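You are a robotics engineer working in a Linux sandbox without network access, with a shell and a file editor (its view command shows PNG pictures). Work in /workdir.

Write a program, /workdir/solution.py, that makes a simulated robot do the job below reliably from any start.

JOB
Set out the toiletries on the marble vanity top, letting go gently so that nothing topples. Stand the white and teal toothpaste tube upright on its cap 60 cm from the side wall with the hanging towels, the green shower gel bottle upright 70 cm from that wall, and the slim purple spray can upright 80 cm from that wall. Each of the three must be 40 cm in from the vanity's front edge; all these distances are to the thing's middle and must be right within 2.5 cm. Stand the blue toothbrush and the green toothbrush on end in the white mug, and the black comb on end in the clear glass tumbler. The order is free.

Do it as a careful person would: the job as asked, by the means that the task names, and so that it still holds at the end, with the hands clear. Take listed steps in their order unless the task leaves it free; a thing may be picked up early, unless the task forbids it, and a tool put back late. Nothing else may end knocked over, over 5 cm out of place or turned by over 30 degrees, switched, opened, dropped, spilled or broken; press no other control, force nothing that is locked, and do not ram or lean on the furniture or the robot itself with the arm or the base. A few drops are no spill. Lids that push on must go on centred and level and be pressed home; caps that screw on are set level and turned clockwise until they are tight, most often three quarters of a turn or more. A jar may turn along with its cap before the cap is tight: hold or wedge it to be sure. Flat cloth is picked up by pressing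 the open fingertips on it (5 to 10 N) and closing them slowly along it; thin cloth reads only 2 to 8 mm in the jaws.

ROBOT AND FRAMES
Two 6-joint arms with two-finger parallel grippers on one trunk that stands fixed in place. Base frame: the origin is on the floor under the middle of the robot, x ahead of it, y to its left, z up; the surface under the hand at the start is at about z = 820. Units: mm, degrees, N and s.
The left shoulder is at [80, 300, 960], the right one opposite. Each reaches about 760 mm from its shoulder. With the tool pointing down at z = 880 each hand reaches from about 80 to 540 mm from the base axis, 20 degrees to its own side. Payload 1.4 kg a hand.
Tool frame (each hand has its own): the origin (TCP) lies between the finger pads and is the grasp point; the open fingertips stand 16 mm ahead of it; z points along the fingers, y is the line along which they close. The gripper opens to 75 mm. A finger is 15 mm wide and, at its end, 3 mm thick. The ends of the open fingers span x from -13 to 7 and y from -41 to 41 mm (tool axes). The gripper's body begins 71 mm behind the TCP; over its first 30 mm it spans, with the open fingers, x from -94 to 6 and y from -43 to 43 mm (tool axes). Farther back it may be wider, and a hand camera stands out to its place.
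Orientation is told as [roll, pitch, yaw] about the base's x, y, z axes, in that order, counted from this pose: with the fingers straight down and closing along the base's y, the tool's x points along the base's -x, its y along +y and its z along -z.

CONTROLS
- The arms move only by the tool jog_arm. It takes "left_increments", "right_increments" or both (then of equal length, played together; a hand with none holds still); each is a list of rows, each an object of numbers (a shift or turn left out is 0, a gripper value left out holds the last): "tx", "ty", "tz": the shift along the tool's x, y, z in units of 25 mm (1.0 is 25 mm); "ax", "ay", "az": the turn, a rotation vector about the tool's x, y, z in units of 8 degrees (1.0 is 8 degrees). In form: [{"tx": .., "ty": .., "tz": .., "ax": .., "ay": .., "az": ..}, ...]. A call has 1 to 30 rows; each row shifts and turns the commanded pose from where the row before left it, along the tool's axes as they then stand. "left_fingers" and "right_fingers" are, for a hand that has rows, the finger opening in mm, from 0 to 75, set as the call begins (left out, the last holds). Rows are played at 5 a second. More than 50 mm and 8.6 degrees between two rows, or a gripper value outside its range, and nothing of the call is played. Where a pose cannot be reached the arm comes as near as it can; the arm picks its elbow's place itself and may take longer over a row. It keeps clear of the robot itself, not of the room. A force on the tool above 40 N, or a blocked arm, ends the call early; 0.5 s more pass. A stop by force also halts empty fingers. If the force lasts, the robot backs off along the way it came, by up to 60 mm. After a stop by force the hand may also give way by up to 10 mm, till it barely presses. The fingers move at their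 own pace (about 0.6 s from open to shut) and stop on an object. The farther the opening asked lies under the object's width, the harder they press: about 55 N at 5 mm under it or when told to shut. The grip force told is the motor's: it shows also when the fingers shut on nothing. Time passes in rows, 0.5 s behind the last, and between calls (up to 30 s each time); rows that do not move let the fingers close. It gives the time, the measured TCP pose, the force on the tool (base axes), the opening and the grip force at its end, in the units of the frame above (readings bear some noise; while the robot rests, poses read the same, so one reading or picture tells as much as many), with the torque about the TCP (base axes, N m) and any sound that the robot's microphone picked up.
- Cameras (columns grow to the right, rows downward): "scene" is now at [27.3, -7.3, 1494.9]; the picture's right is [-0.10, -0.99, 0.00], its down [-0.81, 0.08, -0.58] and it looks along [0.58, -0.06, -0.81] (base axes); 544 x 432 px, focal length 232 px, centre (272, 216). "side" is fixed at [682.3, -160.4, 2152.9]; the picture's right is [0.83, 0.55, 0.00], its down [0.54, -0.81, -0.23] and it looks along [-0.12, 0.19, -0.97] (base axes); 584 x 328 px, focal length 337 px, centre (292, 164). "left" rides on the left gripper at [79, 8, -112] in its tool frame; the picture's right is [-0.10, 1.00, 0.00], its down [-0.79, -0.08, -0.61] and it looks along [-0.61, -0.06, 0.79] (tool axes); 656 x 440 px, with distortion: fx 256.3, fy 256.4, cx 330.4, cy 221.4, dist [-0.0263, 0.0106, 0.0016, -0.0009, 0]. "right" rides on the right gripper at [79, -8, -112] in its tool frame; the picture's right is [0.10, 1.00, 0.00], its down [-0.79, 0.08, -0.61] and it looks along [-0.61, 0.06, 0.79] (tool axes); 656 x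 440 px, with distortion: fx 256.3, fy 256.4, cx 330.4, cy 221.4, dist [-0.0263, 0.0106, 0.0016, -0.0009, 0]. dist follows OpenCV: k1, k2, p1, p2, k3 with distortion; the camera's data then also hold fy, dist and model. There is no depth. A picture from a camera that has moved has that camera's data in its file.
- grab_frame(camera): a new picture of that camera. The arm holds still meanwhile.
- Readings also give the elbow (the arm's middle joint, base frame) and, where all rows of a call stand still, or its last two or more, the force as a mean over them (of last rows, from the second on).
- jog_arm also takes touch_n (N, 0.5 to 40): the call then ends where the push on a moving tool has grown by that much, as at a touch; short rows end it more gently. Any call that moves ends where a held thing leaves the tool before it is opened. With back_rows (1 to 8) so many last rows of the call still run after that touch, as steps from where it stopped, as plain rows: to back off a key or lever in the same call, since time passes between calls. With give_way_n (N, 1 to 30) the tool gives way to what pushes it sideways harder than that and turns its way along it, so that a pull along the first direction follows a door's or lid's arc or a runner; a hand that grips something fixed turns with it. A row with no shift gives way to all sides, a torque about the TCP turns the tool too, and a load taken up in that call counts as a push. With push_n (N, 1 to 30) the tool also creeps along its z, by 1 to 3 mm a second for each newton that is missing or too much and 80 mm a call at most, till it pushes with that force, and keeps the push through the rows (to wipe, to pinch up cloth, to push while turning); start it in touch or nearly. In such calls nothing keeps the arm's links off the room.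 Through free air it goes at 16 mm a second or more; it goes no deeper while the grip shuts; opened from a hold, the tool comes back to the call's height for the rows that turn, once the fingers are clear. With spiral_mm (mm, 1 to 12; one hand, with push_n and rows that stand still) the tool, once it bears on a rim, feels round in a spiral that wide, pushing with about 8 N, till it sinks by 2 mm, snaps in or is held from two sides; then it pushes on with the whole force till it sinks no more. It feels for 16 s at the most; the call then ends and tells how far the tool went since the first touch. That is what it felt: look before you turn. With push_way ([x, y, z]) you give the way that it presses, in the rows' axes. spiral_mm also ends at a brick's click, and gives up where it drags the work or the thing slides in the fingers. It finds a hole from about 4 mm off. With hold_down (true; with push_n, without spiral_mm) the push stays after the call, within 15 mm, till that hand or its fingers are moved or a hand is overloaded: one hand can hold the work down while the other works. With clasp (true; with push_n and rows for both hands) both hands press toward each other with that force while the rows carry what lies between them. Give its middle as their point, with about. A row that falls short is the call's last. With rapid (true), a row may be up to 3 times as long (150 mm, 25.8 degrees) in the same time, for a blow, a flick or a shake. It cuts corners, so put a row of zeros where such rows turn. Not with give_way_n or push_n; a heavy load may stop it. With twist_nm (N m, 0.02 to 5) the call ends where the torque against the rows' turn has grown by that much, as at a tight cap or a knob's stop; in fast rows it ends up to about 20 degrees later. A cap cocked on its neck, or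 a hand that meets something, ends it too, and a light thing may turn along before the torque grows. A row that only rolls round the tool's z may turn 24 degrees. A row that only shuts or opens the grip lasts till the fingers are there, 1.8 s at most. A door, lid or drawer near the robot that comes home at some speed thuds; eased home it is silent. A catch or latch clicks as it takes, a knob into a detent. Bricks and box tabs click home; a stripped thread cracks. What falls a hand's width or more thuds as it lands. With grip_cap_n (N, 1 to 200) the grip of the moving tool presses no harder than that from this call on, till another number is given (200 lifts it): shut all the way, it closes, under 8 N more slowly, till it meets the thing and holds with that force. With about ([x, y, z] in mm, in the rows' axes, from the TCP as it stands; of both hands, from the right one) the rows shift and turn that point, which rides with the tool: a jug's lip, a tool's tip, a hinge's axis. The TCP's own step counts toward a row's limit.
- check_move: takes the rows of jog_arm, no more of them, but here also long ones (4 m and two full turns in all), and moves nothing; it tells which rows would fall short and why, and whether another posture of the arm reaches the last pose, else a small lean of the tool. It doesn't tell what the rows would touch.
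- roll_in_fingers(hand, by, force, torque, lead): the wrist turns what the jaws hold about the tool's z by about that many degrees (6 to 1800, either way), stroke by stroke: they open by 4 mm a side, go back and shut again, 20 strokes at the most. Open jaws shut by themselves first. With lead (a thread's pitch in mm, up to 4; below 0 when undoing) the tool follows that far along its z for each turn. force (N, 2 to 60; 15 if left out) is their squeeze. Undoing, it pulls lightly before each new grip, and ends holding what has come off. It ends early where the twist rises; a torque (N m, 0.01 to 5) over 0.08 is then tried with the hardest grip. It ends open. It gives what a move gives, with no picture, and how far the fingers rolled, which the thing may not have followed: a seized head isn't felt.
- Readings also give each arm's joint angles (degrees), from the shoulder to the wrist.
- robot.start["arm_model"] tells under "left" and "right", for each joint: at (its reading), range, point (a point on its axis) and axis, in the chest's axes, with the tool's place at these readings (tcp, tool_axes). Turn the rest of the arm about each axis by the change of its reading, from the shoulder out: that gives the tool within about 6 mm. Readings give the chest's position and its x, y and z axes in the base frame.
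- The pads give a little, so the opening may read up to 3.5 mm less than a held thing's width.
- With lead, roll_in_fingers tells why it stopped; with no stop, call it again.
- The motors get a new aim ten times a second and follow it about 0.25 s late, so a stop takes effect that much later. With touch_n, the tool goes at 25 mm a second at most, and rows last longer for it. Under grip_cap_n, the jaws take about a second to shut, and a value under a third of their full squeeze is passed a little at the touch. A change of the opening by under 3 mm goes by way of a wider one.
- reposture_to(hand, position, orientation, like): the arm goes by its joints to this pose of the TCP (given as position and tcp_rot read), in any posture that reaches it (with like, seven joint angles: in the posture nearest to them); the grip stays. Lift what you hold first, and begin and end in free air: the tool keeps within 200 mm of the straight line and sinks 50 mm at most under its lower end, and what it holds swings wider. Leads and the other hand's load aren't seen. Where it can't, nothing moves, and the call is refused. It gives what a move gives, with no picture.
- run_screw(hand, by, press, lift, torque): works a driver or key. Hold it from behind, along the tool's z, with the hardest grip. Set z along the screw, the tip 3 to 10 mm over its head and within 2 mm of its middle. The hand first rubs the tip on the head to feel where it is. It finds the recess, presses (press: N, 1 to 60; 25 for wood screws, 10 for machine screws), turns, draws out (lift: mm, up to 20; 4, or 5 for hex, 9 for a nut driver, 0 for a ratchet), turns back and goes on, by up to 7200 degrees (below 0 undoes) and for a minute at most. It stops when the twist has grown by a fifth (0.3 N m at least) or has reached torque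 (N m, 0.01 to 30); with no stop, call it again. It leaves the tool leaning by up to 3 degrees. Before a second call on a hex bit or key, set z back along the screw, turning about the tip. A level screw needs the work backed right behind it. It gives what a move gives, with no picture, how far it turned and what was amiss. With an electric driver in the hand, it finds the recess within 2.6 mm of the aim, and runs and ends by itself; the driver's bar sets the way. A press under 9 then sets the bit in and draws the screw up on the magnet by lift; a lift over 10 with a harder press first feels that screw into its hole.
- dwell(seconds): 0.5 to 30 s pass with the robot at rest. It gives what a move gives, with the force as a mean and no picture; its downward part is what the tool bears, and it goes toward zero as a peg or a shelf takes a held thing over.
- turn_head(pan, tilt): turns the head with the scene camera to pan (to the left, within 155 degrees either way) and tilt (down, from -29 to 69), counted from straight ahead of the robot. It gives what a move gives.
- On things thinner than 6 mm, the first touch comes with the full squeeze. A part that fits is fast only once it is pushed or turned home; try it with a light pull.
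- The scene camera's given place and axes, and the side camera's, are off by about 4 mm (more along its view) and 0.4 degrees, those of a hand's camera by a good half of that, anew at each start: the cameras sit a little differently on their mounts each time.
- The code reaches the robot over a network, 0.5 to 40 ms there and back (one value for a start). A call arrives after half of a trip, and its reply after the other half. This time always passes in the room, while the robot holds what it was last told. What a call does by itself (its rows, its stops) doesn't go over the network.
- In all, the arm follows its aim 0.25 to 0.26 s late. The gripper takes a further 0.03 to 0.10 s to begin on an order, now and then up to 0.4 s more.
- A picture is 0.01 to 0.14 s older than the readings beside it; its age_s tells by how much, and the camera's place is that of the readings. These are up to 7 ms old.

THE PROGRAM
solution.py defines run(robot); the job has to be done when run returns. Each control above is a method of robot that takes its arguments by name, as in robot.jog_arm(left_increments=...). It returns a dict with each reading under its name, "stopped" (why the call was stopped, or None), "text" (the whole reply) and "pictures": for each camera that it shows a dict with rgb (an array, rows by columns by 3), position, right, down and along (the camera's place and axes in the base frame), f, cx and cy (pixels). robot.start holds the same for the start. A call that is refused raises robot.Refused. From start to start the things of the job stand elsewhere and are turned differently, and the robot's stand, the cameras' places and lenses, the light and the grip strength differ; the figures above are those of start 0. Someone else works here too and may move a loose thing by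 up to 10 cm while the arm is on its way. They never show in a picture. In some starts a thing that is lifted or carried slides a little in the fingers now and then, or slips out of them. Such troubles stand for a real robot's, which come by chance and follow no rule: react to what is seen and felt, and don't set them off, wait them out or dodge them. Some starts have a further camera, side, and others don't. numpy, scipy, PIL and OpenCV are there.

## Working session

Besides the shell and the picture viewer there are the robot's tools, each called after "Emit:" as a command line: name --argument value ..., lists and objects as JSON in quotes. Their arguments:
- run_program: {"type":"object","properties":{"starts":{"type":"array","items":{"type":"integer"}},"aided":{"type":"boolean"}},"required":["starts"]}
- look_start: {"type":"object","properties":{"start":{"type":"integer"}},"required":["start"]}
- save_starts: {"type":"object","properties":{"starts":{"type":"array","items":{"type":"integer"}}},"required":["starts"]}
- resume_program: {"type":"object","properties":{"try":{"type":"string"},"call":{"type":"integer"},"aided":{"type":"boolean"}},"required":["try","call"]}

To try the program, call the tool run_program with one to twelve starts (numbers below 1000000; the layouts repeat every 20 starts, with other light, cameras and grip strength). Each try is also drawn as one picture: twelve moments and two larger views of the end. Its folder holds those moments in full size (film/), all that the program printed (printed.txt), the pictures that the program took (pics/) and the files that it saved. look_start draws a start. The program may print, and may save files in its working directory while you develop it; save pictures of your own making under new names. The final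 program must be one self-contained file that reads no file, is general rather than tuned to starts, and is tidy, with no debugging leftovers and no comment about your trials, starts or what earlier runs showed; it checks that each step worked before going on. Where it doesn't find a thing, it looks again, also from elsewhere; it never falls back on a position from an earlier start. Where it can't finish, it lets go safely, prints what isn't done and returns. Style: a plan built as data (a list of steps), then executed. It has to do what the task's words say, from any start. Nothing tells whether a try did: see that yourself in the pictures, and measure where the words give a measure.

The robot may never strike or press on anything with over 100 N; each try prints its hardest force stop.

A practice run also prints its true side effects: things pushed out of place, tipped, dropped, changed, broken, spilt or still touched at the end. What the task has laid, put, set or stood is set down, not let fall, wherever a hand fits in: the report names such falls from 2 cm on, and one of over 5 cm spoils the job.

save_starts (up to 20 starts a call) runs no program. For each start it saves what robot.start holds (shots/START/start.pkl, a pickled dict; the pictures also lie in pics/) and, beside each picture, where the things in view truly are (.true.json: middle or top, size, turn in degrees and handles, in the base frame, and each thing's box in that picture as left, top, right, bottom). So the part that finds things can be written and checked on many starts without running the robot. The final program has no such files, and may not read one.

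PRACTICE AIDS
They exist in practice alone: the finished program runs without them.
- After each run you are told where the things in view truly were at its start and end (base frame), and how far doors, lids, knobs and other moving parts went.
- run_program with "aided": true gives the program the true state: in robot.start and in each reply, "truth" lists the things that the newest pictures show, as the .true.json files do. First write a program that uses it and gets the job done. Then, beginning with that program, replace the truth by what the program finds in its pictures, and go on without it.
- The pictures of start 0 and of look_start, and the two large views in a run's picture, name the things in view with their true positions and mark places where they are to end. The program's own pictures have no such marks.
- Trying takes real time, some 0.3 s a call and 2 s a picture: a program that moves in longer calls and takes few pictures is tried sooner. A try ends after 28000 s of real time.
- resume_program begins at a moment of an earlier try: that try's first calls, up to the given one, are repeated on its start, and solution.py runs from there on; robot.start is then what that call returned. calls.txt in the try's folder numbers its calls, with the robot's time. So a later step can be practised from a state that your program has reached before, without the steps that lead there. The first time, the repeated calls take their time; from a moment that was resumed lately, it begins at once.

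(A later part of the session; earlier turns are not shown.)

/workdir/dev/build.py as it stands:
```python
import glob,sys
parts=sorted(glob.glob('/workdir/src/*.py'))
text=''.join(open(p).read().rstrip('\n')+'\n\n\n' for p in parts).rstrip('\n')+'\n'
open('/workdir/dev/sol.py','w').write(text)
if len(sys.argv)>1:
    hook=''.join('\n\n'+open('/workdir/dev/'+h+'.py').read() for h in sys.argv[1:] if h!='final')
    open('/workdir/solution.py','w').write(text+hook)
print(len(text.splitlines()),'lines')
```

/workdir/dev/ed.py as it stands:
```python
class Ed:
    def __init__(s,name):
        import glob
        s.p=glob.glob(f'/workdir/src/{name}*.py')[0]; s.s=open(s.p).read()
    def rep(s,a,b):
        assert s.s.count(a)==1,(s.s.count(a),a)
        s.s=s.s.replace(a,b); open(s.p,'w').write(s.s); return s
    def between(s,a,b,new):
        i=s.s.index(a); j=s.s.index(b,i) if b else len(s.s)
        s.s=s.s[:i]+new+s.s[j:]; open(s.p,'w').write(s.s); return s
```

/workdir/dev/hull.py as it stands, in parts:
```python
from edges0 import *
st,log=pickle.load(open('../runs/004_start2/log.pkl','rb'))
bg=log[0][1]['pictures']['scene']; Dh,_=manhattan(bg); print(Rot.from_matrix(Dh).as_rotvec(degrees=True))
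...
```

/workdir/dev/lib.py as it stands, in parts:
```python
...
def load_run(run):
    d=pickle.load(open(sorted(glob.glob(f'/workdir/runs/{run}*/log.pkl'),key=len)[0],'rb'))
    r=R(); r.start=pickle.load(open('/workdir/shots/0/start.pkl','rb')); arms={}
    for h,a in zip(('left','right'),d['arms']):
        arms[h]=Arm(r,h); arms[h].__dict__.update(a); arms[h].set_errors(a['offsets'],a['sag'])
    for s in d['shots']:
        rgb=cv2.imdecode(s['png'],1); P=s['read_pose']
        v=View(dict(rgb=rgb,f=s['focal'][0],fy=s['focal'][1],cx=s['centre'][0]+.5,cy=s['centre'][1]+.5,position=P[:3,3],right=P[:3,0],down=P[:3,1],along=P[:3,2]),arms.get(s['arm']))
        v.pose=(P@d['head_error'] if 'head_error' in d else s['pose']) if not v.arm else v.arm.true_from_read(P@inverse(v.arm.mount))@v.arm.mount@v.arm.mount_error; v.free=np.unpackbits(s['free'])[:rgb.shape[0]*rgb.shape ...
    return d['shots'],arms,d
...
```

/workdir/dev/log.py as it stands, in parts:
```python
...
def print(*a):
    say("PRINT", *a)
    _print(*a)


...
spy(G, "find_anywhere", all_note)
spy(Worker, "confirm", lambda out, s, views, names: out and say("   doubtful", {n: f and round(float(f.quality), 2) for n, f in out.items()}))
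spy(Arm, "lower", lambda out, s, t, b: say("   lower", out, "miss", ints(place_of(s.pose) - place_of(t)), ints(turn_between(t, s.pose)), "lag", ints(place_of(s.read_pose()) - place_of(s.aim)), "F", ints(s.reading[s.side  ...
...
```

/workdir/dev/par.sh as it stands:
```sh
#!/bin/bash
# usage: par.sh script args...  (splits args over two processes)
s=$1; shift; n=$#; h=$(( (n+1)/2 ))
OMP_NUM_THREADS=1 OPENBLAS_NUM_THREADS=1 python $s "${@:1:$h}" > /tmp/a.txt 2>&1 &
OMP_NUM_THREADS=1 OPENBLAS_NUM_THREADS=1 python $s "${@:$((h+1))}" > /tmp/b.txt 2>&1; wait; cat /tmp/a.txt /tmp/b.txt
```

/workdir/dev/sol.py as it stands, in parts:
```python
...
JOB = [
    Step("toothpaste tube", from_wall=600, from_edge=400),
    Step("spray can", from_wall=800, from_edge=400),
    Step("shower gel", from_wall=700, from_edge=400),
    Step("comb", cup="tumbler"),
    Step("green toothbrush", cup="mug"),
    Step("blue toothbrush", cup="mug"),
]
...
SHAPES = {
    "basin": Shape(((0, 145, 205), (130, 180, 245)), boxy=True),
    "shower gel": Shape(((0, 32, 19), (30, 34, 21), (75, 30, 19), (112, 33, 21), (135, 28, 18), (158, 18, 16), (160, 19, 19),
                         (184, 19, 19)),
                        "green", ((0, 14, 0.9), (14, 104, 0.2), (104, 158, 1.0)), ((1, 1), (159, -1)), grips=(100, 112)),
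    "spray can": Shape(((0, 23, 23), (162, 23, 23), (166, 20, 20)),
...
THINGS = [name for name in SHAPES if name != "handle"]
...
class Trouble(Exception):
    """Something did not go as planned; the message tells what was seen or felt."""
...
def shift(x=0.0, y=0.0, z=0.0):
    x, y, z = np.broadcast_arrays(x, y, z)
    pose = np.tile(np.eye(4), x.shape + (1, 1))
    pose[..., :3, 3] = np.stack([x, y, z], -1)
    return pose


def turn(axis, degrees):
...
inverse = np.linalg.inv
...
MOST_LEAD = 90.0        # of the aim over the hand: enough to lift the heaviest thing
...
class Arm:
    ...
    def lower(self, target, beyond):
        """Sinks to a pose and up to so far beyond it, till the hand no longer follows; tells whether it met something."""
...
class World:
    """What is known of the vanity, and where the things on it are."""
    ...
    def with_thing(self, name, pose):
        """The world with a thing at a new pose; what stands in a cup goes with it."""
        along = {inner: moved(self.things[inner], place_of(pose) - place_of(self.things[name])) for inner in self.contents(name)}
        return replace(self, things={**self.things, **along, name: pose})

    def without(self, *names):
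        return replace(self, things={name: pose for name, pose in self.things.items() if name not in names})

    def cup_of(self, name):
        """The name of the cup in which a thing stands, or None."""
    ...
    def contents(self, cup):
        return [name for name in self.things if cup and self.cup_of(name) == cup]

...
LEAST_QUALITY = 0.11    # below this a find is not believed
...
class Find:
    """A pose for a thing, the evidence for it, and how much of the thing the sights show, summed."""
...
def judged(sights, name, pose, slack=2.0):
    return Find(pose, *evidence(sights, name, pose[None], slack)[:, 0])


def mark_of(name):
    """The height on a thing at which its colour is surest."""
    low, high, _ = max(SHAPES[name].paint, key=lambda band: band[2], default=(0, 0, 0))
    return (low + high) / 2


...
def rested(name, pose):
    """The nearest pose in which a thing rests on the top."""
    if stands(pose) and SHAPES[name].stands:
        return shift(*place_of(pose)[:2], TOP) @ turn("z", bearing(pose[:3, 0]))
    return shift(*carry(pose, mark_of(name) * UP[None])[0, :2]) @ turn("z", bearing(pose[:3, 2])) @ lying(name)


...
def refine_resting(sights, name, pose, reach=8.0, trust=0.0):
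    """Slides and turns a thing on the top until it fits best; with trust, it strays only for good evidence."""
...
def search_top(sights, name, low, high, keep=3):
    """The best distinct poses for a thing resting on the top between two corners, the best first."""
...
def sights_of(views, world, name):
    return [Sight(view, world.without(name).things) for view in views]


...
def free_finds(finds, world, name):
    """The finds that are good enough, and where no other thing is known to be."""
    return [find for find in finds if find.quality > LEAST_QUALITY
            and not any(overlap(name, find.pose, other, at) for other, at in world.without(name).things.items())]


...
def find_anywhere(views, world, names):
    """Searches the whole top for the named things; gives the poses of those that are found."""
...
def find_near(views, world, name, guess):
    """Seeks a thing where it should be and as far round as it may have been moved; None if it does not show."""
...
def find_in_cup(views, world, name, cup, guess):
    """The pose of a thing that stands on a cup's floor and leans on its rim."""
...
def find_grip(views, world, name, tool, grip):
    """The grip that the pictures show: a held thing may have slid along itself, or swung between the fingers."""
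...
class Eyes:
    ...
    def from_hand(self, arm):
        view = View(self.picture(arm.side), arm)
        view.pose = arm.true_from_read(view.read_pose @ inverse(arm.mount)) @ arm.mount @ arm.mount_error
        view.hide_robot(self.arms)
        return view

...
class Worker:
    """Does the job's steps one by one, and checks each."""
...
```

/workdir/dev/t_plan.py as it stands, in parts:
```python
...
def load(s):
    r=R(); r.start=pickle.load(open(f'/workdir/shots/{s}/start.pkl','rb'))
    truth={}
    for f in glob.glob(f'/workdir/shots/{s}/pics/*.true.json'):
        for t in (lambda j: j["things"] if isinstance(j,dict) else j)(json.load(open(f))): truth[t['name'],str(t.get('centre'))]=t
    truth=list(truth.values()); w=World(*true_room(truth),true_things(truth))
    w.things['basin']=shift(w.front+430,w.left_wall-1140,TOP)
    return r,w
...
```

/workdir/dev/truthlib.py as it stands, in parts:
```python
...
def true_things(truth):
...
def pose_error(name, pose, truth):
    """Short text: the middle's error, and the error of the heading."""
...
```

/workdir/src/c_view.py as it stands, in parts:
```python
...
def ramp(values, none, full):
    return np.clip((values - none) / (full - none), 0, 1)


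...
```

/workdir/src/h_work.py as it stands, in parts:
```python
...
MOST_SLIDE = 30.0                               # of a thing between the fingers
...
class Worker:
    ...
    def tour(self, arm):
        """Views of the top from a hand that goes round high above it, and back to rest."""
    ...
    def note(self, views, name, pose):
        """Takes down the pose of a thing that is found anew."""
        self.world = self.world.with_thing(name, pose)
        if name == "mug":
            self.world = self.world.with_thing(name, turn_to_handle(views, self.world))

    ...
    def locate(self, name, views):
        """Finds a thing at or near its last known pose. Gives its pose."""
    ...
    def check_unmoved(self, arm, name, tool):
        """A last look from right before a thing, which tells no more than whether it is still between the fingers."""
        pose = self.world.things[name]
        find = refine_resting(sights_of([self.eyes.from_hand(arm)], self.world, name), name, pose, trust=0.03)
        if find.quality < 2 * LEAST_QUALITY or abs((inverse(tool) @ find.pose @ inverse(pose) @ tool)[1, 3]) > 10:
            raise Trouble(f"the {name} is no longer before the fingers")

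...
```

```bash
cd /workdir/dev; python - <<'E'
from ed import Ed
e=Ed('c_')
e.rep('''                sure = ramp(value / np.percentile(value, 92), 0.6, 0.4) * ramp(saturation, 0.45, 0.3)
''','''                sure = ramp(value / np.percentile(value, 92), 0.6, 0.4) * ramp(saturation, 0.45, 0.3)
                sure = cv2.morphologyEx(sure, cv2.MORPH_CLOSE, np.ones((5, 5) if self.arm else (1, 1)))   # a comb's teeth
''')
E
python build.py; cat > t_comb.py <<'E'
from lib import *
for run in sys.argv[1:]:
    S,arms,d=load_run(run); out=[]
    for i,f in enumerate(d['fits']):
        if f.get('name')!='comb' or f['pose'] is None: continue
        V=[S[k]['view'] for k in f['views']]; w=World(**f['world']); truth=[t for j in f['views'] for t in S[j]['truth']]
        if f['kind']=='grip':
            p=f['tool']@inverse(find_grip(V,w,'comb',f['tool'],f['grip']))
            out.append('g %s > %s'%(pose_error('comb',f['pose'],truth).split()[0],pose_error('comb',p,truth).split()[0]))
        elif f['kind']=='near':
            o=find_near(V,w,'comb',f['guess']); out.append('n %s > %s'%(pose_error('comb',f['pose'],truth).split()[0],o and pose_error('comb',o.pose,truth).split()[0]))
        elif f['kind']=='cup' and not any(o[0]=='c' for o in out):
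            o=find_in_cup(V,w,'comb',f['cup'],f['guess']); out.append('c %s > %s q%d'%(pose_error('comb',f['pose'],truth).split()[0],pose_error('comb',o.pose,truth).split()[0],100*o.quality))
    print(run,' | '.join(out),flush=True)
E
time ./par.sh t_comb.py $(ls ../runs/*/log.pkl | sed 's/..\/runs\///;s/\/log.pkl//' | grep -E '^(017|018|019|02)')
```

```text
1873 lines
017_start62 n -3,-1,0 > -3,-1,0 | g -2,-2,-2 > -2,-2,-2 | g -2,0,-8 > 0,0,-6 | c -47,-7,13 > -2,-4,-1 q76
017_start63 n -1,-2,0 > -1,-2,0 | g -8,-1,-3 > -8,-1,-3 | g 2,3,-6 > 1,3,-5 | c -51,-2,13 > 0,-1,0 q74
017_start80 n -3,0,0 > -4,0,0 | g 2,-1,2 > 1,-1,2 | g -1,3,2 > 0,2,2 | c -4,-1,1 > -4,-1,0 q69
017_start87 n -9,-1,0 > -8,-1,0 | g -2,2,3 > -1,2,8 | g 1,3,-27 > -4,3,-7 | g -2,3,-8 > -2,4,-8 | g 1,3,-14 > 1,3,-14 | g -2,3,-6 > -1,3,-6 | g 0,3,-11 > 2,3,-12 | g -2,4,-12 > -2,4,-11 | g 5,3,-24 > 1,3,-13 | g 4,5,-23 > 2,5,-23 | g -2,-7,-6 > 3,-14,-6 | g -1,-8,-5 > -1,-8,-5 | n -8,1,0 > -6,-1,0 | n -4,-2,0 > -7,1,0 | g -1,-6,-1 > -3,-3,0 | n -6,0,0 > -6,1,0 | n -4,-1,0 > -4,-1,0 | g -1,4,4 > -2,4,4 | g -6,3,-3 > -7,3,-3 | g 0,2,2 > 0,3,1 | g -5,3,-2 > 2,3,-24 | g 1,3,2 > 1,3,2 | g -6,5,-2 > -7,5,4 | g -1,3,-2 > 0,3,2 | g -2,3,-6 > 2,3,-24 | g 2,3,1 > 2,3,-4 | g -4,3,1 > -5,3,6 | c -1,2,0 > -3,4,0 q63
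018_start81 n -4,-1,0 > -3,-1,0 | g -6,1,-4 > -6,1,-4 | g -4,2,-8 > -4,2,-8 | c 0,-1,0 > 0,1,0 q63
018_start84 n -4,0,0 > -5,1,0 | g -3,0,-1 > -1,-1,1 | g -5,4,-4 > -5,4,-4 | c -3,2,1 > -3,4,2 q71
018_start85 n -4,3,0 > -3,2,0 | g 4,0,-1 > 2,-1,0 | g 2,4,0 > 2,4,-1 | c -2,1,2 > -2,0,2 q60
018_start88 n -3,1,0 > -5,-3,0 | g -1,-3,0 > -2,-3,0 | g 1,-2,-4 > 0,-2,2 | c -6,0,0 > -6,0,0 q78
018_start89 n -1,-2,0 > -1,-2,0 | g 4,2,-2 > 4,2,-2 | g 3,4,2 > 2,3,2 | c 0,-1,0 > 1,0,-1 q64
018_start91 n -5,1,0 > -5,1,0 | g -3,-2,-3 > -2,-1,-3 | g -4,3,-3 > -4,3,-2 | c -3,-1,2 > -3,0,1 q65
019_start97 n -3,1,0 > -3,1,0 | g -3,-3,-3 > -2,-3,-4 | g -2,-1,-3 > 0,-1,-7 | c -3,-7,2 > -3,-7,1 q57
020_start106 n -3,2,0 > -3,2,0 | g -2,-4,4 > -2,-4,0 | g -1,-1,-4 > -1,-1,-4 | c -4,-2,0 > -4,-2,0 q81
020_start110 n -8,2,0 > -8,2,0 | g -3,1,0 > -4,1,1 | g -6,4,-4 > -5,4,-4 | c -4,5,0 > -4,5,0 q81
020_start112 n -5,-2,0 > -5,-2,0 | g -2,-2,-1 > -3,-2,-4 | g -1,1,-5 > -2,1,-5 | c -7,-4,2 > -6,-4,1 q64
020_start113 n 10,19,0 > 5,12,0 | n 0,1,0 > 0,1,0 | g -4,-2,-5 > -4,-2,-2 | g 2,0,-5 > 1,0,-4 | c -10,-4,1 > -10,-3,1 q66
020_start114 n -6,3,0 > -6,2,0 | g -1,1,-2 > -1,1,-2 | n -1,5,0 > -1,5,0 | n -2,-1,0 > -2,0,0 | g -4,2,0 > -4,2,-1 | g -3,2,-4 > -3,2,-5 | c -7,1,1 > -4,4,2 q44
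020_start115 n -3,-3,0 > -3,-1,0 | g -2,-4,-5 > -2,-4,-5 | g -2,1,-12 > 0,1,-10 | c 0,0,1 > 3,-1,1 q83
022_start202 n -6,0,0 > -6,0,0 | g -8,-1,-3 > -4,0,-2 | g -12,2,-26 > -5,4,-9 | g -10,2,-28 > -12,2,-26
022_start223 n -3,-3,0 > -3,-3,0 | g -8,0,-4 > -6,0,-1 | g -3,3,-5 > -4,3,-5 | c -6,0,2 > -5,0,0 q76
real	1m30.397s
user	2m22.932s
sys	0m5.437s
```

```bash
cd /workdir/dev; python - <<'E'
from ed import Ed
e=Ed('c_')
e.rep('''                sure = cv2.morphologyEx(sure, cv2.MORPH_CLOSE, np.ones((5, 5) if self.arm else (1, 1)))   # a comb's teeth
''','')
E
python build.py; grep -E "^#(11[89]|1[23][0-9]|14[0-4]|18[89]|19[0-9]|20[0-2]) " ../runs/022_start223/jogs.txt | sed 's/ rot [^ ]*//;s/ rows//' | cut -c1-140; grep -h -c blocked ../runs/0{17,18,19,20}*/log.txt | tr '\n' ' '
```

```text
1872 lines
#118 l 7 read 676,265,970 q 4,36,0,104,-49,93,-5 F -6,0,2 gap 75.1 lag -3,1,6 aimq -5,38,103,-49,3,5
#119 l 7 read 677,265,969 q 4,37,0,104,-49,93,-5 F -3,1,1 gap 40.5 lag -2,1,6 aimq -5,38,103,-49,3,5
#120 l 1 read 678,266,971 q 4,36,0,104,-48,93,-5 F 0,0,-4 gap 40.5 lag -1,2,-4 aimq -5,36,103,-47,3,5
#121 l 1 read 677,265,972 q 4,36,0,103,-46,93,-5 F 1,0,-2 gap 40.5 lag -2,1,-14 aimq -5,35,102,-45,3,5
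#122 l 1 read 675,264,973 q 5,35,0,103,-43,93,-5 F 1,1,-5 gap 40.5 lag -3,0,-24 aimq -5,34,102,-44,3,5
#123 l 1 read 674,267,973 q 4,35,0,103,-42,93,-5 F 1,0,-2 gap 40.5 lag -5,2,-35 aimq -4,33,101,-44,3,5
#124 l 1 read 674,267,974 q 4,34,0,103,-42,93,-5 F 4,0,-7 gap 40.5 lag -6,3,-45 aimq -5,32,101,-44,3,5
#125 l 1 read 672,264,971 q 4,34,0,103,-40,93,-5 F -1,0,0 gap 40.5 lag 0,0,0 aimq -5,34,103,-40,3,5
#126 l 1 read 672,264,972 q 4,34,0,103,-40,93,-5 F 0,0,-2 gap 40.5 lag -2,0,-10 aimq -4,34,102,-41,3,5
#127 l 1 read 672,264,973 q 4,34,0,103,-40,93,-5 F 2,1,-2 gap 40.5 lag -4,-1,-20 aimq -4,33,102,-43,3,5
#128 l 1 read 673,266,976 q 4,34,0,103,-41,93,-5 F 4,0,-3 gap 40.5 lag -4,0,-28 aimq -4,33,102,-44,3,5
#129 l 1 read 674,264,982 q 5,34,0,102,-42,93,-5 F 1,0,-6 gap 40.5 lag -5,-2,-34 aimq -4,32,101,-44,3,5
#130 l 1 read 672,266,971 q 4,34,0,103,-40,93,-5 F -1,0,0 gap 40.5 lag 0,0,0 aimq -4,34,103,-40,3,5
#131 l 1 read 672,265,972 q 4,34,0,103,-40,93,-5 F -5,0,-2 gap 40.5 lag -2,0,-11 aimq -4,33,103,-41,3,5
#132 l 1 read 672,266,974 q 4,34,0,103,-41,93,-5 F 2,0,-3 gap 40.5 lag -4,0,-19 aimq -4,33,102,-43,3,5
#133 l 4 read 673,265,994 q 4,32,0,103,-42,93,-5 F 2,0,-6 gap 40.5 lag -4,0,-35 aimq -4,31,101,-44,3,5
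#134 l 4 read 676,265,1009 q 4,32,0,102,-42,92,-5 F -5,0,-4 gap 40.5 lag -4,0,-36 aimq -4,30,100,-43,2,5
#135 l 1 read 673,264,991 q 4,32,0,102,-39,92,-5 F 0,0,-1 gap 40.5 lag 0,0,0 aimq -4,32,102,-39,2,5
#136 l 1 read 673,264,984 q 4,33,0,103,-41,92,-5 F 2,1,0 gap 40.5 lag -1,-1,-4 aimq -4,33,103,-42,2,5
#137 l 1 read 675,264,981 q 4,34,0,103,-44,92,-5 F -1,0,1 gap 40.5 lag 0,-1,-3 aimq -4,34,103,-45,2,5
#138 l 1 read 675,265,976 q 4,35,0,104,-46,92,-5 F 1,-1,0 gap 40.5 lag 0,-1,-4 aimq -4,35,104,-47,2,5
#139 l 1 read 676,265,972 q 4,36,0,104,-47,92,-5 F 1,-1,0 gap 40.5 lag 0,-1,-4 aimq -4,36,104,-48,3,5
#140 l 1 read 677,265,971 q 4,36,0,104,-49,92,-5 F 0,0,0 gap 40.5 lag 1,-1,-1 aimq -4,36,105,-50,3,5
#141 l 1 read 678,265,971 q 4,37,0,104,-50,92,-5 F 0,0,0 gap 40.5 lag 3,-1,3 aimq -4,37,105,-51,3,5
#142 l 1 read 678,265,971 q 4,37,0,104,-51,92,-5 F -1,0,2 gap 40.5 lag 3,-1,7 aimq -4,37,105,-51,3,5
#143 l 1 read 677,265,971 q 4,37,0,104,-52,92,-5 F -1,0,2 gap 40.5 lag 4,-1,11 aimq -4,37,105,-51,3,5
#144 l 1 read 677,265,970 q 4,37,0,105,-52,92,-5 F -2,0,1 gap 40.5 lag 4,-1,15 aimq -4,38,105,-50,3,5
#188 l 7 read 681,265,969 q 6,38,0,102,-48,99,-4 F -4,0,1 gap 41.0 lag 0,0,-3 aimq -6,37,102,-47,9,4
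#189 l 1 read 682,265,970 q 6,38,0,102,-47,99,-4 F 1,-1,-2 gap 41.0 lag 0,0,-13 aimq -6,36,101,-45,9,4
#190 l 1 read 682,265,971 q 6,37,0,101,-45,99,-4 F 1,-1,-3 gap 41.0 lag 0,0,-23 aimq -6,35,101,-44,9,4
#191 l 1 read 679,266,972 q 6,36,0,101,-43,99,-4 F 0,0,-5 gap 41.0 lag -2,0,-33 aimq -6,34,100,-43,9,4
#192 l 1 read 678,266,973 q 6,36,0,101,-41,99,-4 F 4,-1,-5 gap 41.0 lag -3,0,-43 aimq -6,33,100,-43,9,4
#193 l 1 read 679,266,975 q 6,36,0,101,-41,99,-4 F 2,-2,-6 gap 41.0 lag -4,0,-53 aimq -6,32,99,-43,9,4
#194 l 1 read 679,265,982 q 6,35,0,100,-41,99,-4 F 0,0,-8 gap 41.0 lag -4,0,-57 aimq -6,32,99,-43,9,4
#195 l 1 read 680,265,994 q 6,34,0,100,-40,99,-4 F 1,0,-5 gap 41.0 lag -3,-1,-55 aimq -6,31,98,-43,9,4
#196 l 1 read 681,265,1004 q 6,33,0,99,-40,99,-4 F -1,0,-7 gap 41.0 lag -3,-1,-56 aimq -6,30,97,-42,9,4
#197 l 11 read 734,300,1032 q 8,46,0,73,-28,122,-1 F -15,3,-2 gap 41.0 lag -2,2,-35 aimq -8,45,71,-30,33,0
#198 l 4 read 736,298,1011 q 8,48,0,72,-28,122,0 F -4,2,-1 gap 41.0 lag -2,4,-33 aimq -8,47,71,-29,33,0
#199 l 1 read 736,297,1005 q 8,48,0,73,-28,122,0 F -4,0,-4 gap 41.0 lag -2,3,-32 aimq -8,47,72,-31,33,0
#200 l 1 read 736,297,1000 q 8,49,0,73,-29,122,0 F -3,1,-2 gap 41.0 lag -2,4,-30 aimq -8,48,72,-32,33,0
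#201 l 1 read 736,297,992 q 8,50,0,74,-30,122,0 F 1,0,0 gap 41.0 lag -2,4,-31 aimq -8,48,73,-33,33,0
#202 l 1 read 736,297,989 q 8,50,0,74,-31,122,0 F 1,1,0 gap 41.0 lag -2,4,-30 aimq -8,49,74,-34,33,0
0 5 0 0 0 0 1 0 0 0 0 0 0 0 0 0 0 
```

```bash
cd /workdir/dev; cat > t_cup3.py <<'E'
from lib import *
for run in sys.argv[1:]:
    S,arms,d=load_run(run); out=[]
    f=d['fits'][0]; V=[S[k]['view'] for k in f['views']][2:]; w=World(**f['world']); w=replace(w,things=true_things([t for k in f['views'] for t in S[k]['truth']]))
    for n in ('comb','green toothbrush','blue toothbrush'):
        for cup in ('mug','tumbler'):
            o=find_in_cup(V,w.without(n),n,cup,shift()); out.append('%s/%s q%d s%.1f'%(n[0],cup[0],100*o.quality,o.score))
    f=[f for f in d['fits'] if f['kind']=='cup'][-1]; V=[S[k]['view'] for k in f['views']]; w=World(**f['world']); out.append('||')
    for n in ('comb','green toothbrush','blue toothbrush'):
        for cup in ('mug','tumbler'):
            o=find_in_cup(V,w.without(n),n,cup,shift()); out.append('%s/%s q%d'%(n[0],cup[0],100*o.quality))
    print(run[4:],' '.join(out),flush=True)
E
time ./par.sh t_cup3.py $(ls ../runs/*/log.pkl | sed 's/..\/runs\///;s/\/log.pkl//' | grep -E '^(018|019|02)')
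```

```text
start81 c/m q5 s0.1 c/t q-13 s-0.6 g/m q21 s0.5 g/t q-6 s-0.3 b/m q21 s0.5 b/t q-6 s-0.3 || c/m q31 c/t q64 g/m q66 g/t q30 b/m q68 b/t q30
start84 c/m q-2 s-0.1 c/t q-9 s-0.4 g/m q17 s0.4 g/t q-4 s-0.2 b/m q17 s0.4 b/t q-4 s-0.2 || c/m q29 c/t q65 g/m q50 g/t q39 b/m q63 b/t q39
start85 c/m q3 s0.1 c/t q-15 s-0.8 g/m q20 s0.5 g/t q-7 s-0.3 b/m q20 s0.5 b/t q-7 s-0.3 || c/m q14 c/t q63 g/m q31 g/t q28 b/m q40 b/t q29
start88 c/m q-6 s-0.2 c/t q-10 s-0.5 g/m q17 s0.4 g/t q-2 s-0.1 b/m q17 s0.4 b/t q-2 s-0.1 || c/m q37 c/t q30 g/m q43 g/t q20 b/m q60 b/t q20
start89 c/m q-4 s-0.1 c/t q-10 s-0.6 g/m q17 s0.5 g/t q-3 s-0.2 b/m q17 s0.5 b/t q-3 s-0.2 || c/m q12 c/t q73 g/m q55 g/t q37 b/m q47 b/t q37
start91 c/m q-4 s-0.1 c/t q-11 s-0.4 g/m q16 s0.5 g/t q-4 s-0.2 b/m q17 s0.5 b/t q-4 s-0.2 || c/m q24 c/t q77 g/m q41 g/t q20 b/m q74 b/t q20
start97 c/m q1 s0.0 c/t q0 s0.0 g/m q21 s0.7 g/t q-3 s-0.2 b/m q21 s0.7 b/t q-3 s-0.2 || c/m q18 c/t q56 g/m q63 g/t q19 b/m q69 b/t q19
start106 c/m q9 s0.2 c/t q-11 s-0.7 g/m q21 s0.5 g/t q-7 s-0.4 b/m q21 s0.5 b/t q-7 s-0.4 || c/m q41 c/t q78 g/m q55 g/t q27 b/m q42 b/t q27
start110 c/m q11 s0.2 c/t q-8 s-0.5 g/m q18 s0.4 g/t q0 s-0.0 b/m q18 s0.4 b/t q0 s-0.0 || c/m q24 c/t q72 g/m q44 g/t q41 b/m q74 b/t q46
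start112 c/m q5 s0.1 c/t q-11 s-0.5 g/m q16 s0.5 g/t q-4 s-0.2 b/m q16 s0.5 b/t q-4 s-0.2 || c/m q15 c/t q65 g/m q57 g/t q25 b/m q61 b/t q25
start113 c/m q11 s0.3 c/t q-9 s-0.5 g/m q20 s0.5 g/t q-5 s-0.3 b/m q20 s0.5 b/t q-5 s-0.3 || c/m q22 c/t q43 g/m q57 g/t q11 b/m q57 b/t q18
start114 c/m q3 s0.1 c/t q1 s0.0 g/m q15 s0.4 g/t q-1 s-0.1 b/m q15 s0.4 b/t q-1 s-0.1 || c/m q38 c/t q33 g/m q45 g/t q16 b/m q61 b/t q18
start115 c/m q-3 s-0.1 c/t q-10 s-0.3 g/m q22 s0.6 g/t q0 s-0.0 b/m q22 s0.6 b/t q0 s-0.0 || c/m q59 c/t q79 g/m q52 g/t q35 b/m q77 b/t q35
start202 c/m q-9 s-0.3 c/t q-9 s-0.4 g/m q10 s0.4 g/t q-1 s-0.1 b/m q10 s0.4 b/t q-1 s-0.1 || c/m q0 c/t q58 g/m q62 g/t q8 b/m q67 b/t q8
start223 c/m q8 s0.2 c/t q-9 s-0.4 g/m q14 s0.3 g/t q-8 s-0.3 b/m q14 s0.3 b/t q-8 s-0.3 || c/m q21 c/t q74 g/m q36 g/t q38 b/m q41 b/t q38
real	3m48.116s
user	7m14.766s
sys	0m3.053s
```

```bash
cd /workdir/dev; cat > t_cup4.py <<'E'
from lib import *
N=('comb','green toothbrush','blue toothbrush')
for run in sys.argv[1:]:
    S,arms,d=load_run(run); out=[]
    f=d['fits'][0]; ks=f['views']; V=[S[k]['view'] for k in (ks[2],ks[3],ks[4],ks[10],ks[-1])]; w=World(**f['world']); truth=[t for k in f['views'] for t in S[k]['truth']]
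    w=replace(w,things={**true_things(truth),'basin':d['world']['things']['basin']})
    for n in N:
        ww=w.without(*N); s=sights_of(V,ww,n); o=free_finds(search_top(s,n,*w.corners),ww,n)[:1]
        c=find_in_cup(V,ww,n,'tumbler' if n=='comb' else 'mug',shift())
        out+=['%s q%d s%.1f c%.1f'%(n[0],100*x.quality,x.score,c.score) for x in o] or [n[0]+' none']
    f=[f for f in d['fits'] if f['kind']=='cup'][-1]; V=[s['view'] for s in S[-5:]]; w=World(**d['world']); out.append('||')
    for n in N:
        s=sights_of(V,w,n); o=free_finds(search_top(s,n,*w.corners),w,n)[:1]
        c=find_in_cup(V,w,n,'tumbler' if n=='comb' else 'mug',w.things.get(n,shift()))
        out+=['%s q%d s%.1f'%(n[0],100*x.quality,x.score) for x in o] or [n[0]+' none']; out.append('(c q%d s%.1f)'%(100*c.quality,c.score))
    print(run[9:],' '.join(out),flush=True)
E
time ./par.sh t_cup4.py $(ls ../runs/*/log.pkl | sed 's/..\/runs\///;s/\/log.pkl//' | grep -E '^(017|018|019|02)')
```

```text
62 c q57 s2.6 c-0.2 g q48 s2.0 c0.3 b q69 s3.1 c0.3 || c q44 s2.0 (c q67 s2.2) g q11 s0.4 (c q60 s1.4) b q11 s0.3 (c q67 s1.4)
63 c q61 s2.6 c-0.1 g q45 s2.1 c0.3 b q71 s3.5 c0.3 || c q42 s1.8 (c q67 s2.3) g none (c q63 s1.1) b q11 s0.4 (c q62 s1.5)
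80 c q66 s2.8 c-0.2 g q47 s2.2 c0.5 b q67 s3.4 c0.5 || c q41 s1.7 (c q57 s2.1) g q11 s0.3 (c q40 s1.0) b q20 s0.6 (c q39 s0.8)
87 c q56 s2.2 c-0.2 g q30 s1.3 c0.2 b q59 s2.5 c0.2 || c none (c q34 s0.9) g none (c q39 s0.9) b none (c q43 s1.0)
81 c q87 s3.6 c-0.2 g q39 s1.6 c0.4 b q73 s3.4 c0.4 || c q43 s1.8 (c q64 s2.3) g q13 s0.4 (c q51 s0.7) b none (c q51 s0.7)
84 c q73 s3.1 c-0.1 g q32 s1.4 c0.3 b q47 s2.3 c0.3 || c q41 s1.7 (c q65 s1.9) g q16 s0.5 (c q47 s1.1) b none (c q63 s1.5)
85 c q59 s2.6 c-0.1 g q44 s1.8 c0.2 b q63 s2.6 c0.2 || c q42 s1.9 (c q63 s2.5) g q12 s0.3 (c q32 s0.5) b none (c q40 s0.7)
88 c none g q65 s2.3 c0.3 b q80 s3.3 c0.3 || c q23 s1.0 (c q30 s0.8) g q11 s0.3 (c q43 s0.9) b none (c q60 s1.1)
89 c q86 s3.3 c-0.2 g q54 s2.3 c0.4 b q75 s3.1 c0.4 || c q35 s1.7 (c q73 s2.8) g q22 s0.2 (c q55 s0.9) b q11 s0.4 (c q48 s0.7)
91 c q65 s2.7 c-0.1 g q51 s2.2 c0.4 b q70 s3.4 c0.4 || c q49 s2.1 (c q77 s2.4) g q17 s0.5 (c q53 s0.7) b q11 s0.4 (c q74 s1.3)
97 c q84 s3.5 c0.2 g q71 s2.9 c0.6 b q80 s3.7 c0.6 || c q23 s1.0 (c q56 s1.5) g q16 s0.4 (c q62 s1.6) b none (c q70 s1.8)
106 c q60 s2.8 c-0.3 g q58 s2.4 c0.3 b q80 s3.3 c0.3 || c q31 s1.6 (c q78 s3.5) g none (c q48 s0.6) b none (c q43 s0.7)
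110 c q59 s2.5 c-0.1 g q64 s2.7 c0.4 b q79 s3.3 c0.4 || c q47 s2.0 (c q72 s2.8) g q11 s0.4 (c q49 s0.6) b q12 s0.4 (c q68 s2.0)
112 c q68 s2.8 c-0.2 g q60 s2.5 c0.5 b q72 s3.1 c0.5 || c q51 s2.1 (c q64 s2.0) g q12 s0.1 (c q63 s0.9) b none (c q61 s0.7)
113 c q27 s1.0 c-0.2 g q69 s2.2 c0.5 b q88 s3.7 c0.5 || c q11 s0.6 (c q43 s0.9) g q12 s0.3 (c q56 s0.9) b q11 s0.4 (c q57 s0.7)
114 c q93 s3.9 c0.1 g q50 s2.3 c0.4 b q74 s3.8 c0.4 || c q13 s0.5 (c q30 s0.7) g q17 s0.6 (c q41 s0.6) b q15 s0.5 (c q61 s1.4)
115 c q43 s1.8 c0.0 g q48 s2.0 c0.3 b q71 s3.1 c0.3 || c q51 s2.1 (c q78 s2.8) g q32 s0.5 (c q59 s1.1) b q11 s0.4 (c q77 s1.4)
202 c q67 s3.1 c-0.3 g q64 s2.7 c0.4 b q80 s3.6 c0.4 || c none (c q58 s0.9) g q35 s0.7 (c q49 s0.7) b q30 s0.4 (c q48 s0.8)
223 c q69 s2.9 c-0.1 g q27 s1.2 c0.3 b q54 s2.6 c0.3 || c q48 s2.0 (c q73 s2.4) g q45 s0.7 (c q24 s0.4) b none (c q41 s0.7)
real	3m13.822s
user	5m53.199s
sys	0m4.483s
```

```bash
cd /workdir/dev; python - <<'E'
from ed import Ed
e=Ed('h_')
e.between('''        if self.confirm(views, THINGS):
''','''    def note(self''','''        if self.confirm(views, THINGS):
            views += [view for arm in self.arms for view in self.tour(arm)]
            self.seek(views, self.confirm(views, THINGS))
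        self.seek(views, self.world.contents("mug"))        # the white mug hides too much to be sure of them

    def seek(self, views, names):
        """Searches the whole top for things, and the cups that they are meant for. Only a much better fit counts."""
        found = find_anywhere(views, self.world, names)
        for name in names:
            before, cup = self.fit_in_place(views, name), self.world.cup_of(name)
            finds = [judged(sights_of(views, self.world, name), name, found[name])] if name in found else []
            for step in JOB:
                if step.thing == name and step.cup in self.world.things and not cup:
                    dropped = find_in_cup(views, self.world, name, step.cup, shift())
                    finds += [dropped] * bool(dropped.quality > 3 * LEAST_QUALITY)
            best = max(finds, key=lambda find: find.score, default=None)
            if best and best.score > 1.3 * before.score + 0.15 * best.seen * bool(cup):
                self.note(views, name, best.pose)
            elif before.quality < LEAST_QUALITY and SHAPES[name].grips:
                self.world = self.world.without(name)

''')
e.between('''    def confirm(self''','''    def locate(self''','''    def fit_in_place(self, views, name):
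        """The best fit of a thing where it should be."""
        pose, cup = self.world.things.get(name), self.world.cup_of(name)
        if pose is None:
            return Find(None, 0.0, 0.0)
        if cup:
            return find_in_cup(views, self.world, name, cup, pose)
        return refine_resting(sights_of(views, self.world, name), name, rested(name, pose), trust=0.1)

    def confirm(self, views, names):
        """Refines the poses of things that show where they should be. Gives the names of the others."""
        doubtful = []
        for name in names:
            find = self.fit_in_place(views, name)
            if find.quality > LEAST_QUALITY:
                self.world = self.world.with_thing(name, find.pose)
            else:
                doubtful.append(name)
        return doubtful

''')
e.between('''    def check_unmoved(self''','''    def grasp_standing''','''    def check_unmoved(self, arm, name, tool):
        """A last look from right before a thing: is it still between the fingers, and does a brush's neck show there?"""
        pose, sights = self.world.things[name], sights_of([self.eyes.from_hand(arm)], self.world, name)
        find = refine_resting(sights, name, pose, trust=0.03)
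        if find.quality < 2 * LEAST_QUALITY or abs((inverse(tool) @ find.pose @ inverse(pose) @ tool)[1, 3]) > 10:
            raise Trouble(f"the {name} is no longer before the fingers")
        if SHAPES[name].bristles:
            turned = refine_resting(sights, name, rested(name, find.pose @ shift(z=2 * mark_of(name)) @ turn("x", 180)), trust=0.03)
            if turned.score - find.score > 0.2 * (turned.seen - find.seen) + 0.03:
                self.world = self.world.with_thing(name, turned.pose)
                raise Trouble(f"the {name} lies the other way round")

''')
e.rep("if not arm.lower(goal @ self.grip, 25):","if not arm.lower(goal @ self.grip, 1.5 * MOST_SLIDE):")
e=Ed('b_')
e.rep('''        """Rises in short steps, as the joints yield a long way before they take up a load."""
        start = self.pose
        for _ in range(int((height + MOST_LEAD) / 11) + 2):''','''        """Rises in short steps, as the joints yield a long way before they take up a load, and may stall on the way."""
        start = self.pose
        for _ in range(int((height + 3 * MOST_LEAD) / 11)):''')
E
sed -i 's/say("   doubtful", {n: f and round(float(f.quality), 2) for n, f in out.items()})/say("   doubtful", out)/' log.py
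python build.py; sed -n '/def survey/,/def locate/p' ../src/h_work.py; grep -n "confirm\|survey\|find_in_cup\|find_anywhere\|check_unmoved\|refine_resting" mock.py
```

```text
1891 lines
    def survey(self):
        """Parks the arms and checks where everything is. What is not plainly in its place is sought from all round."""
        self.park(*self.arms)
        views = [self.eyes.from_head(*look) for look in TOP_LOOKS] + [self.eyes.from_hand(arm) for arm in self.arms]
        if self.confirm(views, THINGS):
            views += [view for arm in self.arms for view in self.tour(arm)]
            self.seek(views, self.confirm(views, THINGS))
        self.seek(views, self.world.contents("mug"))        # the white mug hides too much to be sure of them

    def seek(self, views, names):
        """Searches the whole top for things, and the cups that they are meant for. Only a much better fit counts."""
        found = find_anywhere(views, self.world, names)
        for name in names:
            before, cup = self.fit_in_place(views, name), self.world.cup_of(name)
            finds = [judged(sights_of(views, self.world, name), name, found[name])] if name in found else []
            for step in JOB:
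                if step.thing == name and step.cup in self.world.things and not cup:
                    dropped = find_in_cup(views, self.world, name, step.cup, shift())
                    finds += [dropped] * bool(dropped.quality > 3 * LEAST_QUALITY)
            best = max(finds, key=lambda find: find.score, default=None)
            if best and best.score > 1.3 * before.score + 0.15 * best.seen * bool(cup):
                self.note(views, name, best.pose)
            elif before.quality < LEAST_QUALITY and SHAPES[name].grips:
                self.world = self.world.without(name)

    def note(self, views, name, pose):
        """Takes down the pose of a thing that is found anew."""
        self.world = self.world.with_thing(name, pose)
        if name == "mug":
            self.world = self.world.with_thing(name, turn_to_handle(views, self.world))

    def fit_in_place(self, views, name):
        """The best fit of a thing where it should be."""
        pose, cup = self.world.things.get(name), self.world.cup_of(name)
        if pose is None:
            return Find(None, 0.0, 0.0)
        if cup:
            return find_in_cup(views, self.world, name, cup, pose)
        return refine_resting(sights_of(views, self.world, name), name, rested(name, pose), trust=0.1)

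    def confirm(self, views, names):
        """Refines the poses of things that show where they should be. Gives the names of the others."""
        doubtful = []
        for name in names:
            find = self.fit_in_place(views, name)
            if find.quality > LEAST_QUALITY:
                self.world = self.world.with_thing(name, find.pose)
            else:
                doubtful.append(name)
        return doubtful

    def locate(self, name, views):
70:        find_anywhere=lambda v,w,names:{k:noisy(k) for k in names if not M.w.cup_of(k)},turn_to_handle=lambda v,w:M.w.things['mug'],
71:        judged=lambda s,name,p:Find(p,.6,1),refine_resting=lambda s,name,p,**k:close(name,p),find_in_cup=lambda v,w,name,cup,g:Find(noisy(name),.6,1) if M.w.cup_of(name) else Find(g,.02,1),
```

```bash
cd /workdir/dev; python - <<'E'
from ed import Ed
e=Ed('h_')
e.rep("best.score > 1.3 * before.score + 0.15 * best.seen * bool(cup):","best.score > 1.3 * before.score + 0.6 * bool(cup):")
E
python build.py; cat > t_seek.py <<'E'
from lib import *
N=['comb','green toothbrush','blue toothbrush']
def worker(w):
    k=Worker.__new__(Worker); k.world=w; return k
def where(k): return ''.join('-' if n not in k.world.things else (k.world.cup_of(n) or 'L')[0] for n in N)
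for run in sys.argv[1:]:
    S,arms,d=load_run(run); out=[]
    f=d['fits'][0]; ks=f['views']; w=World(**f['world']); truth=[t for k in f['views'] for t in S[k]['truth']]
    w=replace(w,things={**true_things(truth),'basin':d['world']['things']['basin']})
    for n,dy in zip(N[1:],(10,-10)): w=w.with_thing(n,w.things['mug']@shift(0,dy,6)@turn('x',dy*1.5))
    for V in ([S[k]['view'] for k in (ks[2],ks[3],ks[4],ks[10],ks[-1])],[S[k]['view'] for k in ks[2:]]):
        k=worker(w); k.seek(V,N[1:]); out.append(where(k))
    V=[s['view'] for s in S[-5:]]; w=World(**d['world'])
    k=worker(w); k.seek(V,N[1:]); out.append('| '+where(k))
    for n in N:
        k=worker(w.without(n)); k.seek(V,[n]); out.append(where(k))
    print(run[9:],' '.join(out),flush=True)
E
time ./par.sh t_seek.py $(ls ../runs/*/log.pkl | sed 's/..\/runs\///;s/\/log.pkl//' | grep -E '^(017|018|019|02)')
```

```text
1891 lines
62 LLL LLL | tmm tmm tmm tmm
63 LLL LLL | tmm tmm tmm tmm
80 LLL LLL | tmm tmm tmm tmm
87 LLL LLL | tmm tmm tmm tmm
81 LLL LLL | tmm tmm tmm tmm
84 LLL LLL | tmm tmm tmm tmm
85 LLL LLL | tmm tmm tLm tmm
88 LLL LLL | tmm Lmm tmm tmm
89 LLL LLL | tmm tmm tmm tmm
91 LLL LLL | tmm tmm tmm tmm
97 LLL LLL | tmm tmm tmm tmm
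106 LLL LLL | tmm tmm tmm tmm
110 LLL LLL | tmm tmm tmm tmm
112 LLL LLL | tmm Lmm tmm tmm
113 LLL LLL | tmm tmm tmm tmm
114 LLL LLL | tmm tmm tLm tmm
115 LLL LLL | tmm tmm tmm tmm
202 LLL LLL | -mm tmm -Lm -mm
223 LLL LLL | tmm tmm tLm tmm
real	5m49.995s
user	10m48.452s
sys	0m4.907s
```

```bash
cd /workdir/dev; time ./par.sh mock.py $(seq 0 19) | cut -c1-110 | tail -24; python build.py truthlib log
```

```text
0 t27 c288   tooL23 shoL23 sprL19 comR20 greL19 bluL14 bluL18 OK
1 t29 c256   shoL23 tooL17 sprL19 comR18 greL20 bluL15 OK
2 t24 c253   sprL18 shoL16 tooL20 comR12 greL18 bluL16 OK
3 t25 c255   tooL17 shoL23 sprL23 comR19 greL21 bluL19 OK
4 t35 c290   tooL19 shoL23 sprL23 comR18 greL17 bluL18 bluL19 OK
5 t26 c254   sprL23 tooL18 shoL16 comR12 greL18 bluL17 OK
6 t28 c252   sprL22 tooL17 shoL23 comL12 greL18 bluL19 OK
7 t27 c253   sprL23 shoL23 tooL12 comR5 greL17 bluL13 OK
8 t27 c251   sprL23 tooL13 shoL23 comL9 greL21 bluL20 OK
9 t32 c254   tooL15 sprL23 shoL23 comR19 greL20 bluL13 OK
10 t29 c253   tooL15 sprL23 shoL23 comR17 greL17 bluL9 OK
11 t28 c283   sprL23 tooL15 shoL17 tooL15 comR20 greL21 bluL11 OK
12 t32 c253   shoL11 tooL20 sprL23 comR19 greL20 bluL9 OK
13 t48 c288   sprL23 tooL18 shoL23 comL21 comR14 greL20 bluL16 OK
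14 t40 c324   shoL23 tooL17 sprL23 comR23 comR15 greL13 bluL19 bluL17 OK
15 t37 c286   shoL21 tooL16 sprL23 comR20 greL19 bluL23 bluL19 OK
16 t25 c250   sprL18 tooL18 shoL23 comL17 greL18 bluL20 OK
17 t32 c254   shoL17 tooL21 sprL23 comR16 greL21 bluR15 OK
18 t29 c254   tooL15 shoL23 sprL23 comR19 greL21 bluL20 OK
19 t25 c253   tooL16 shoL20 sprL23 comR19 bluL17 greL20 OK
1891 lines
real	5m30.795s
user	10m0.472s
sys	0m8.123s
```

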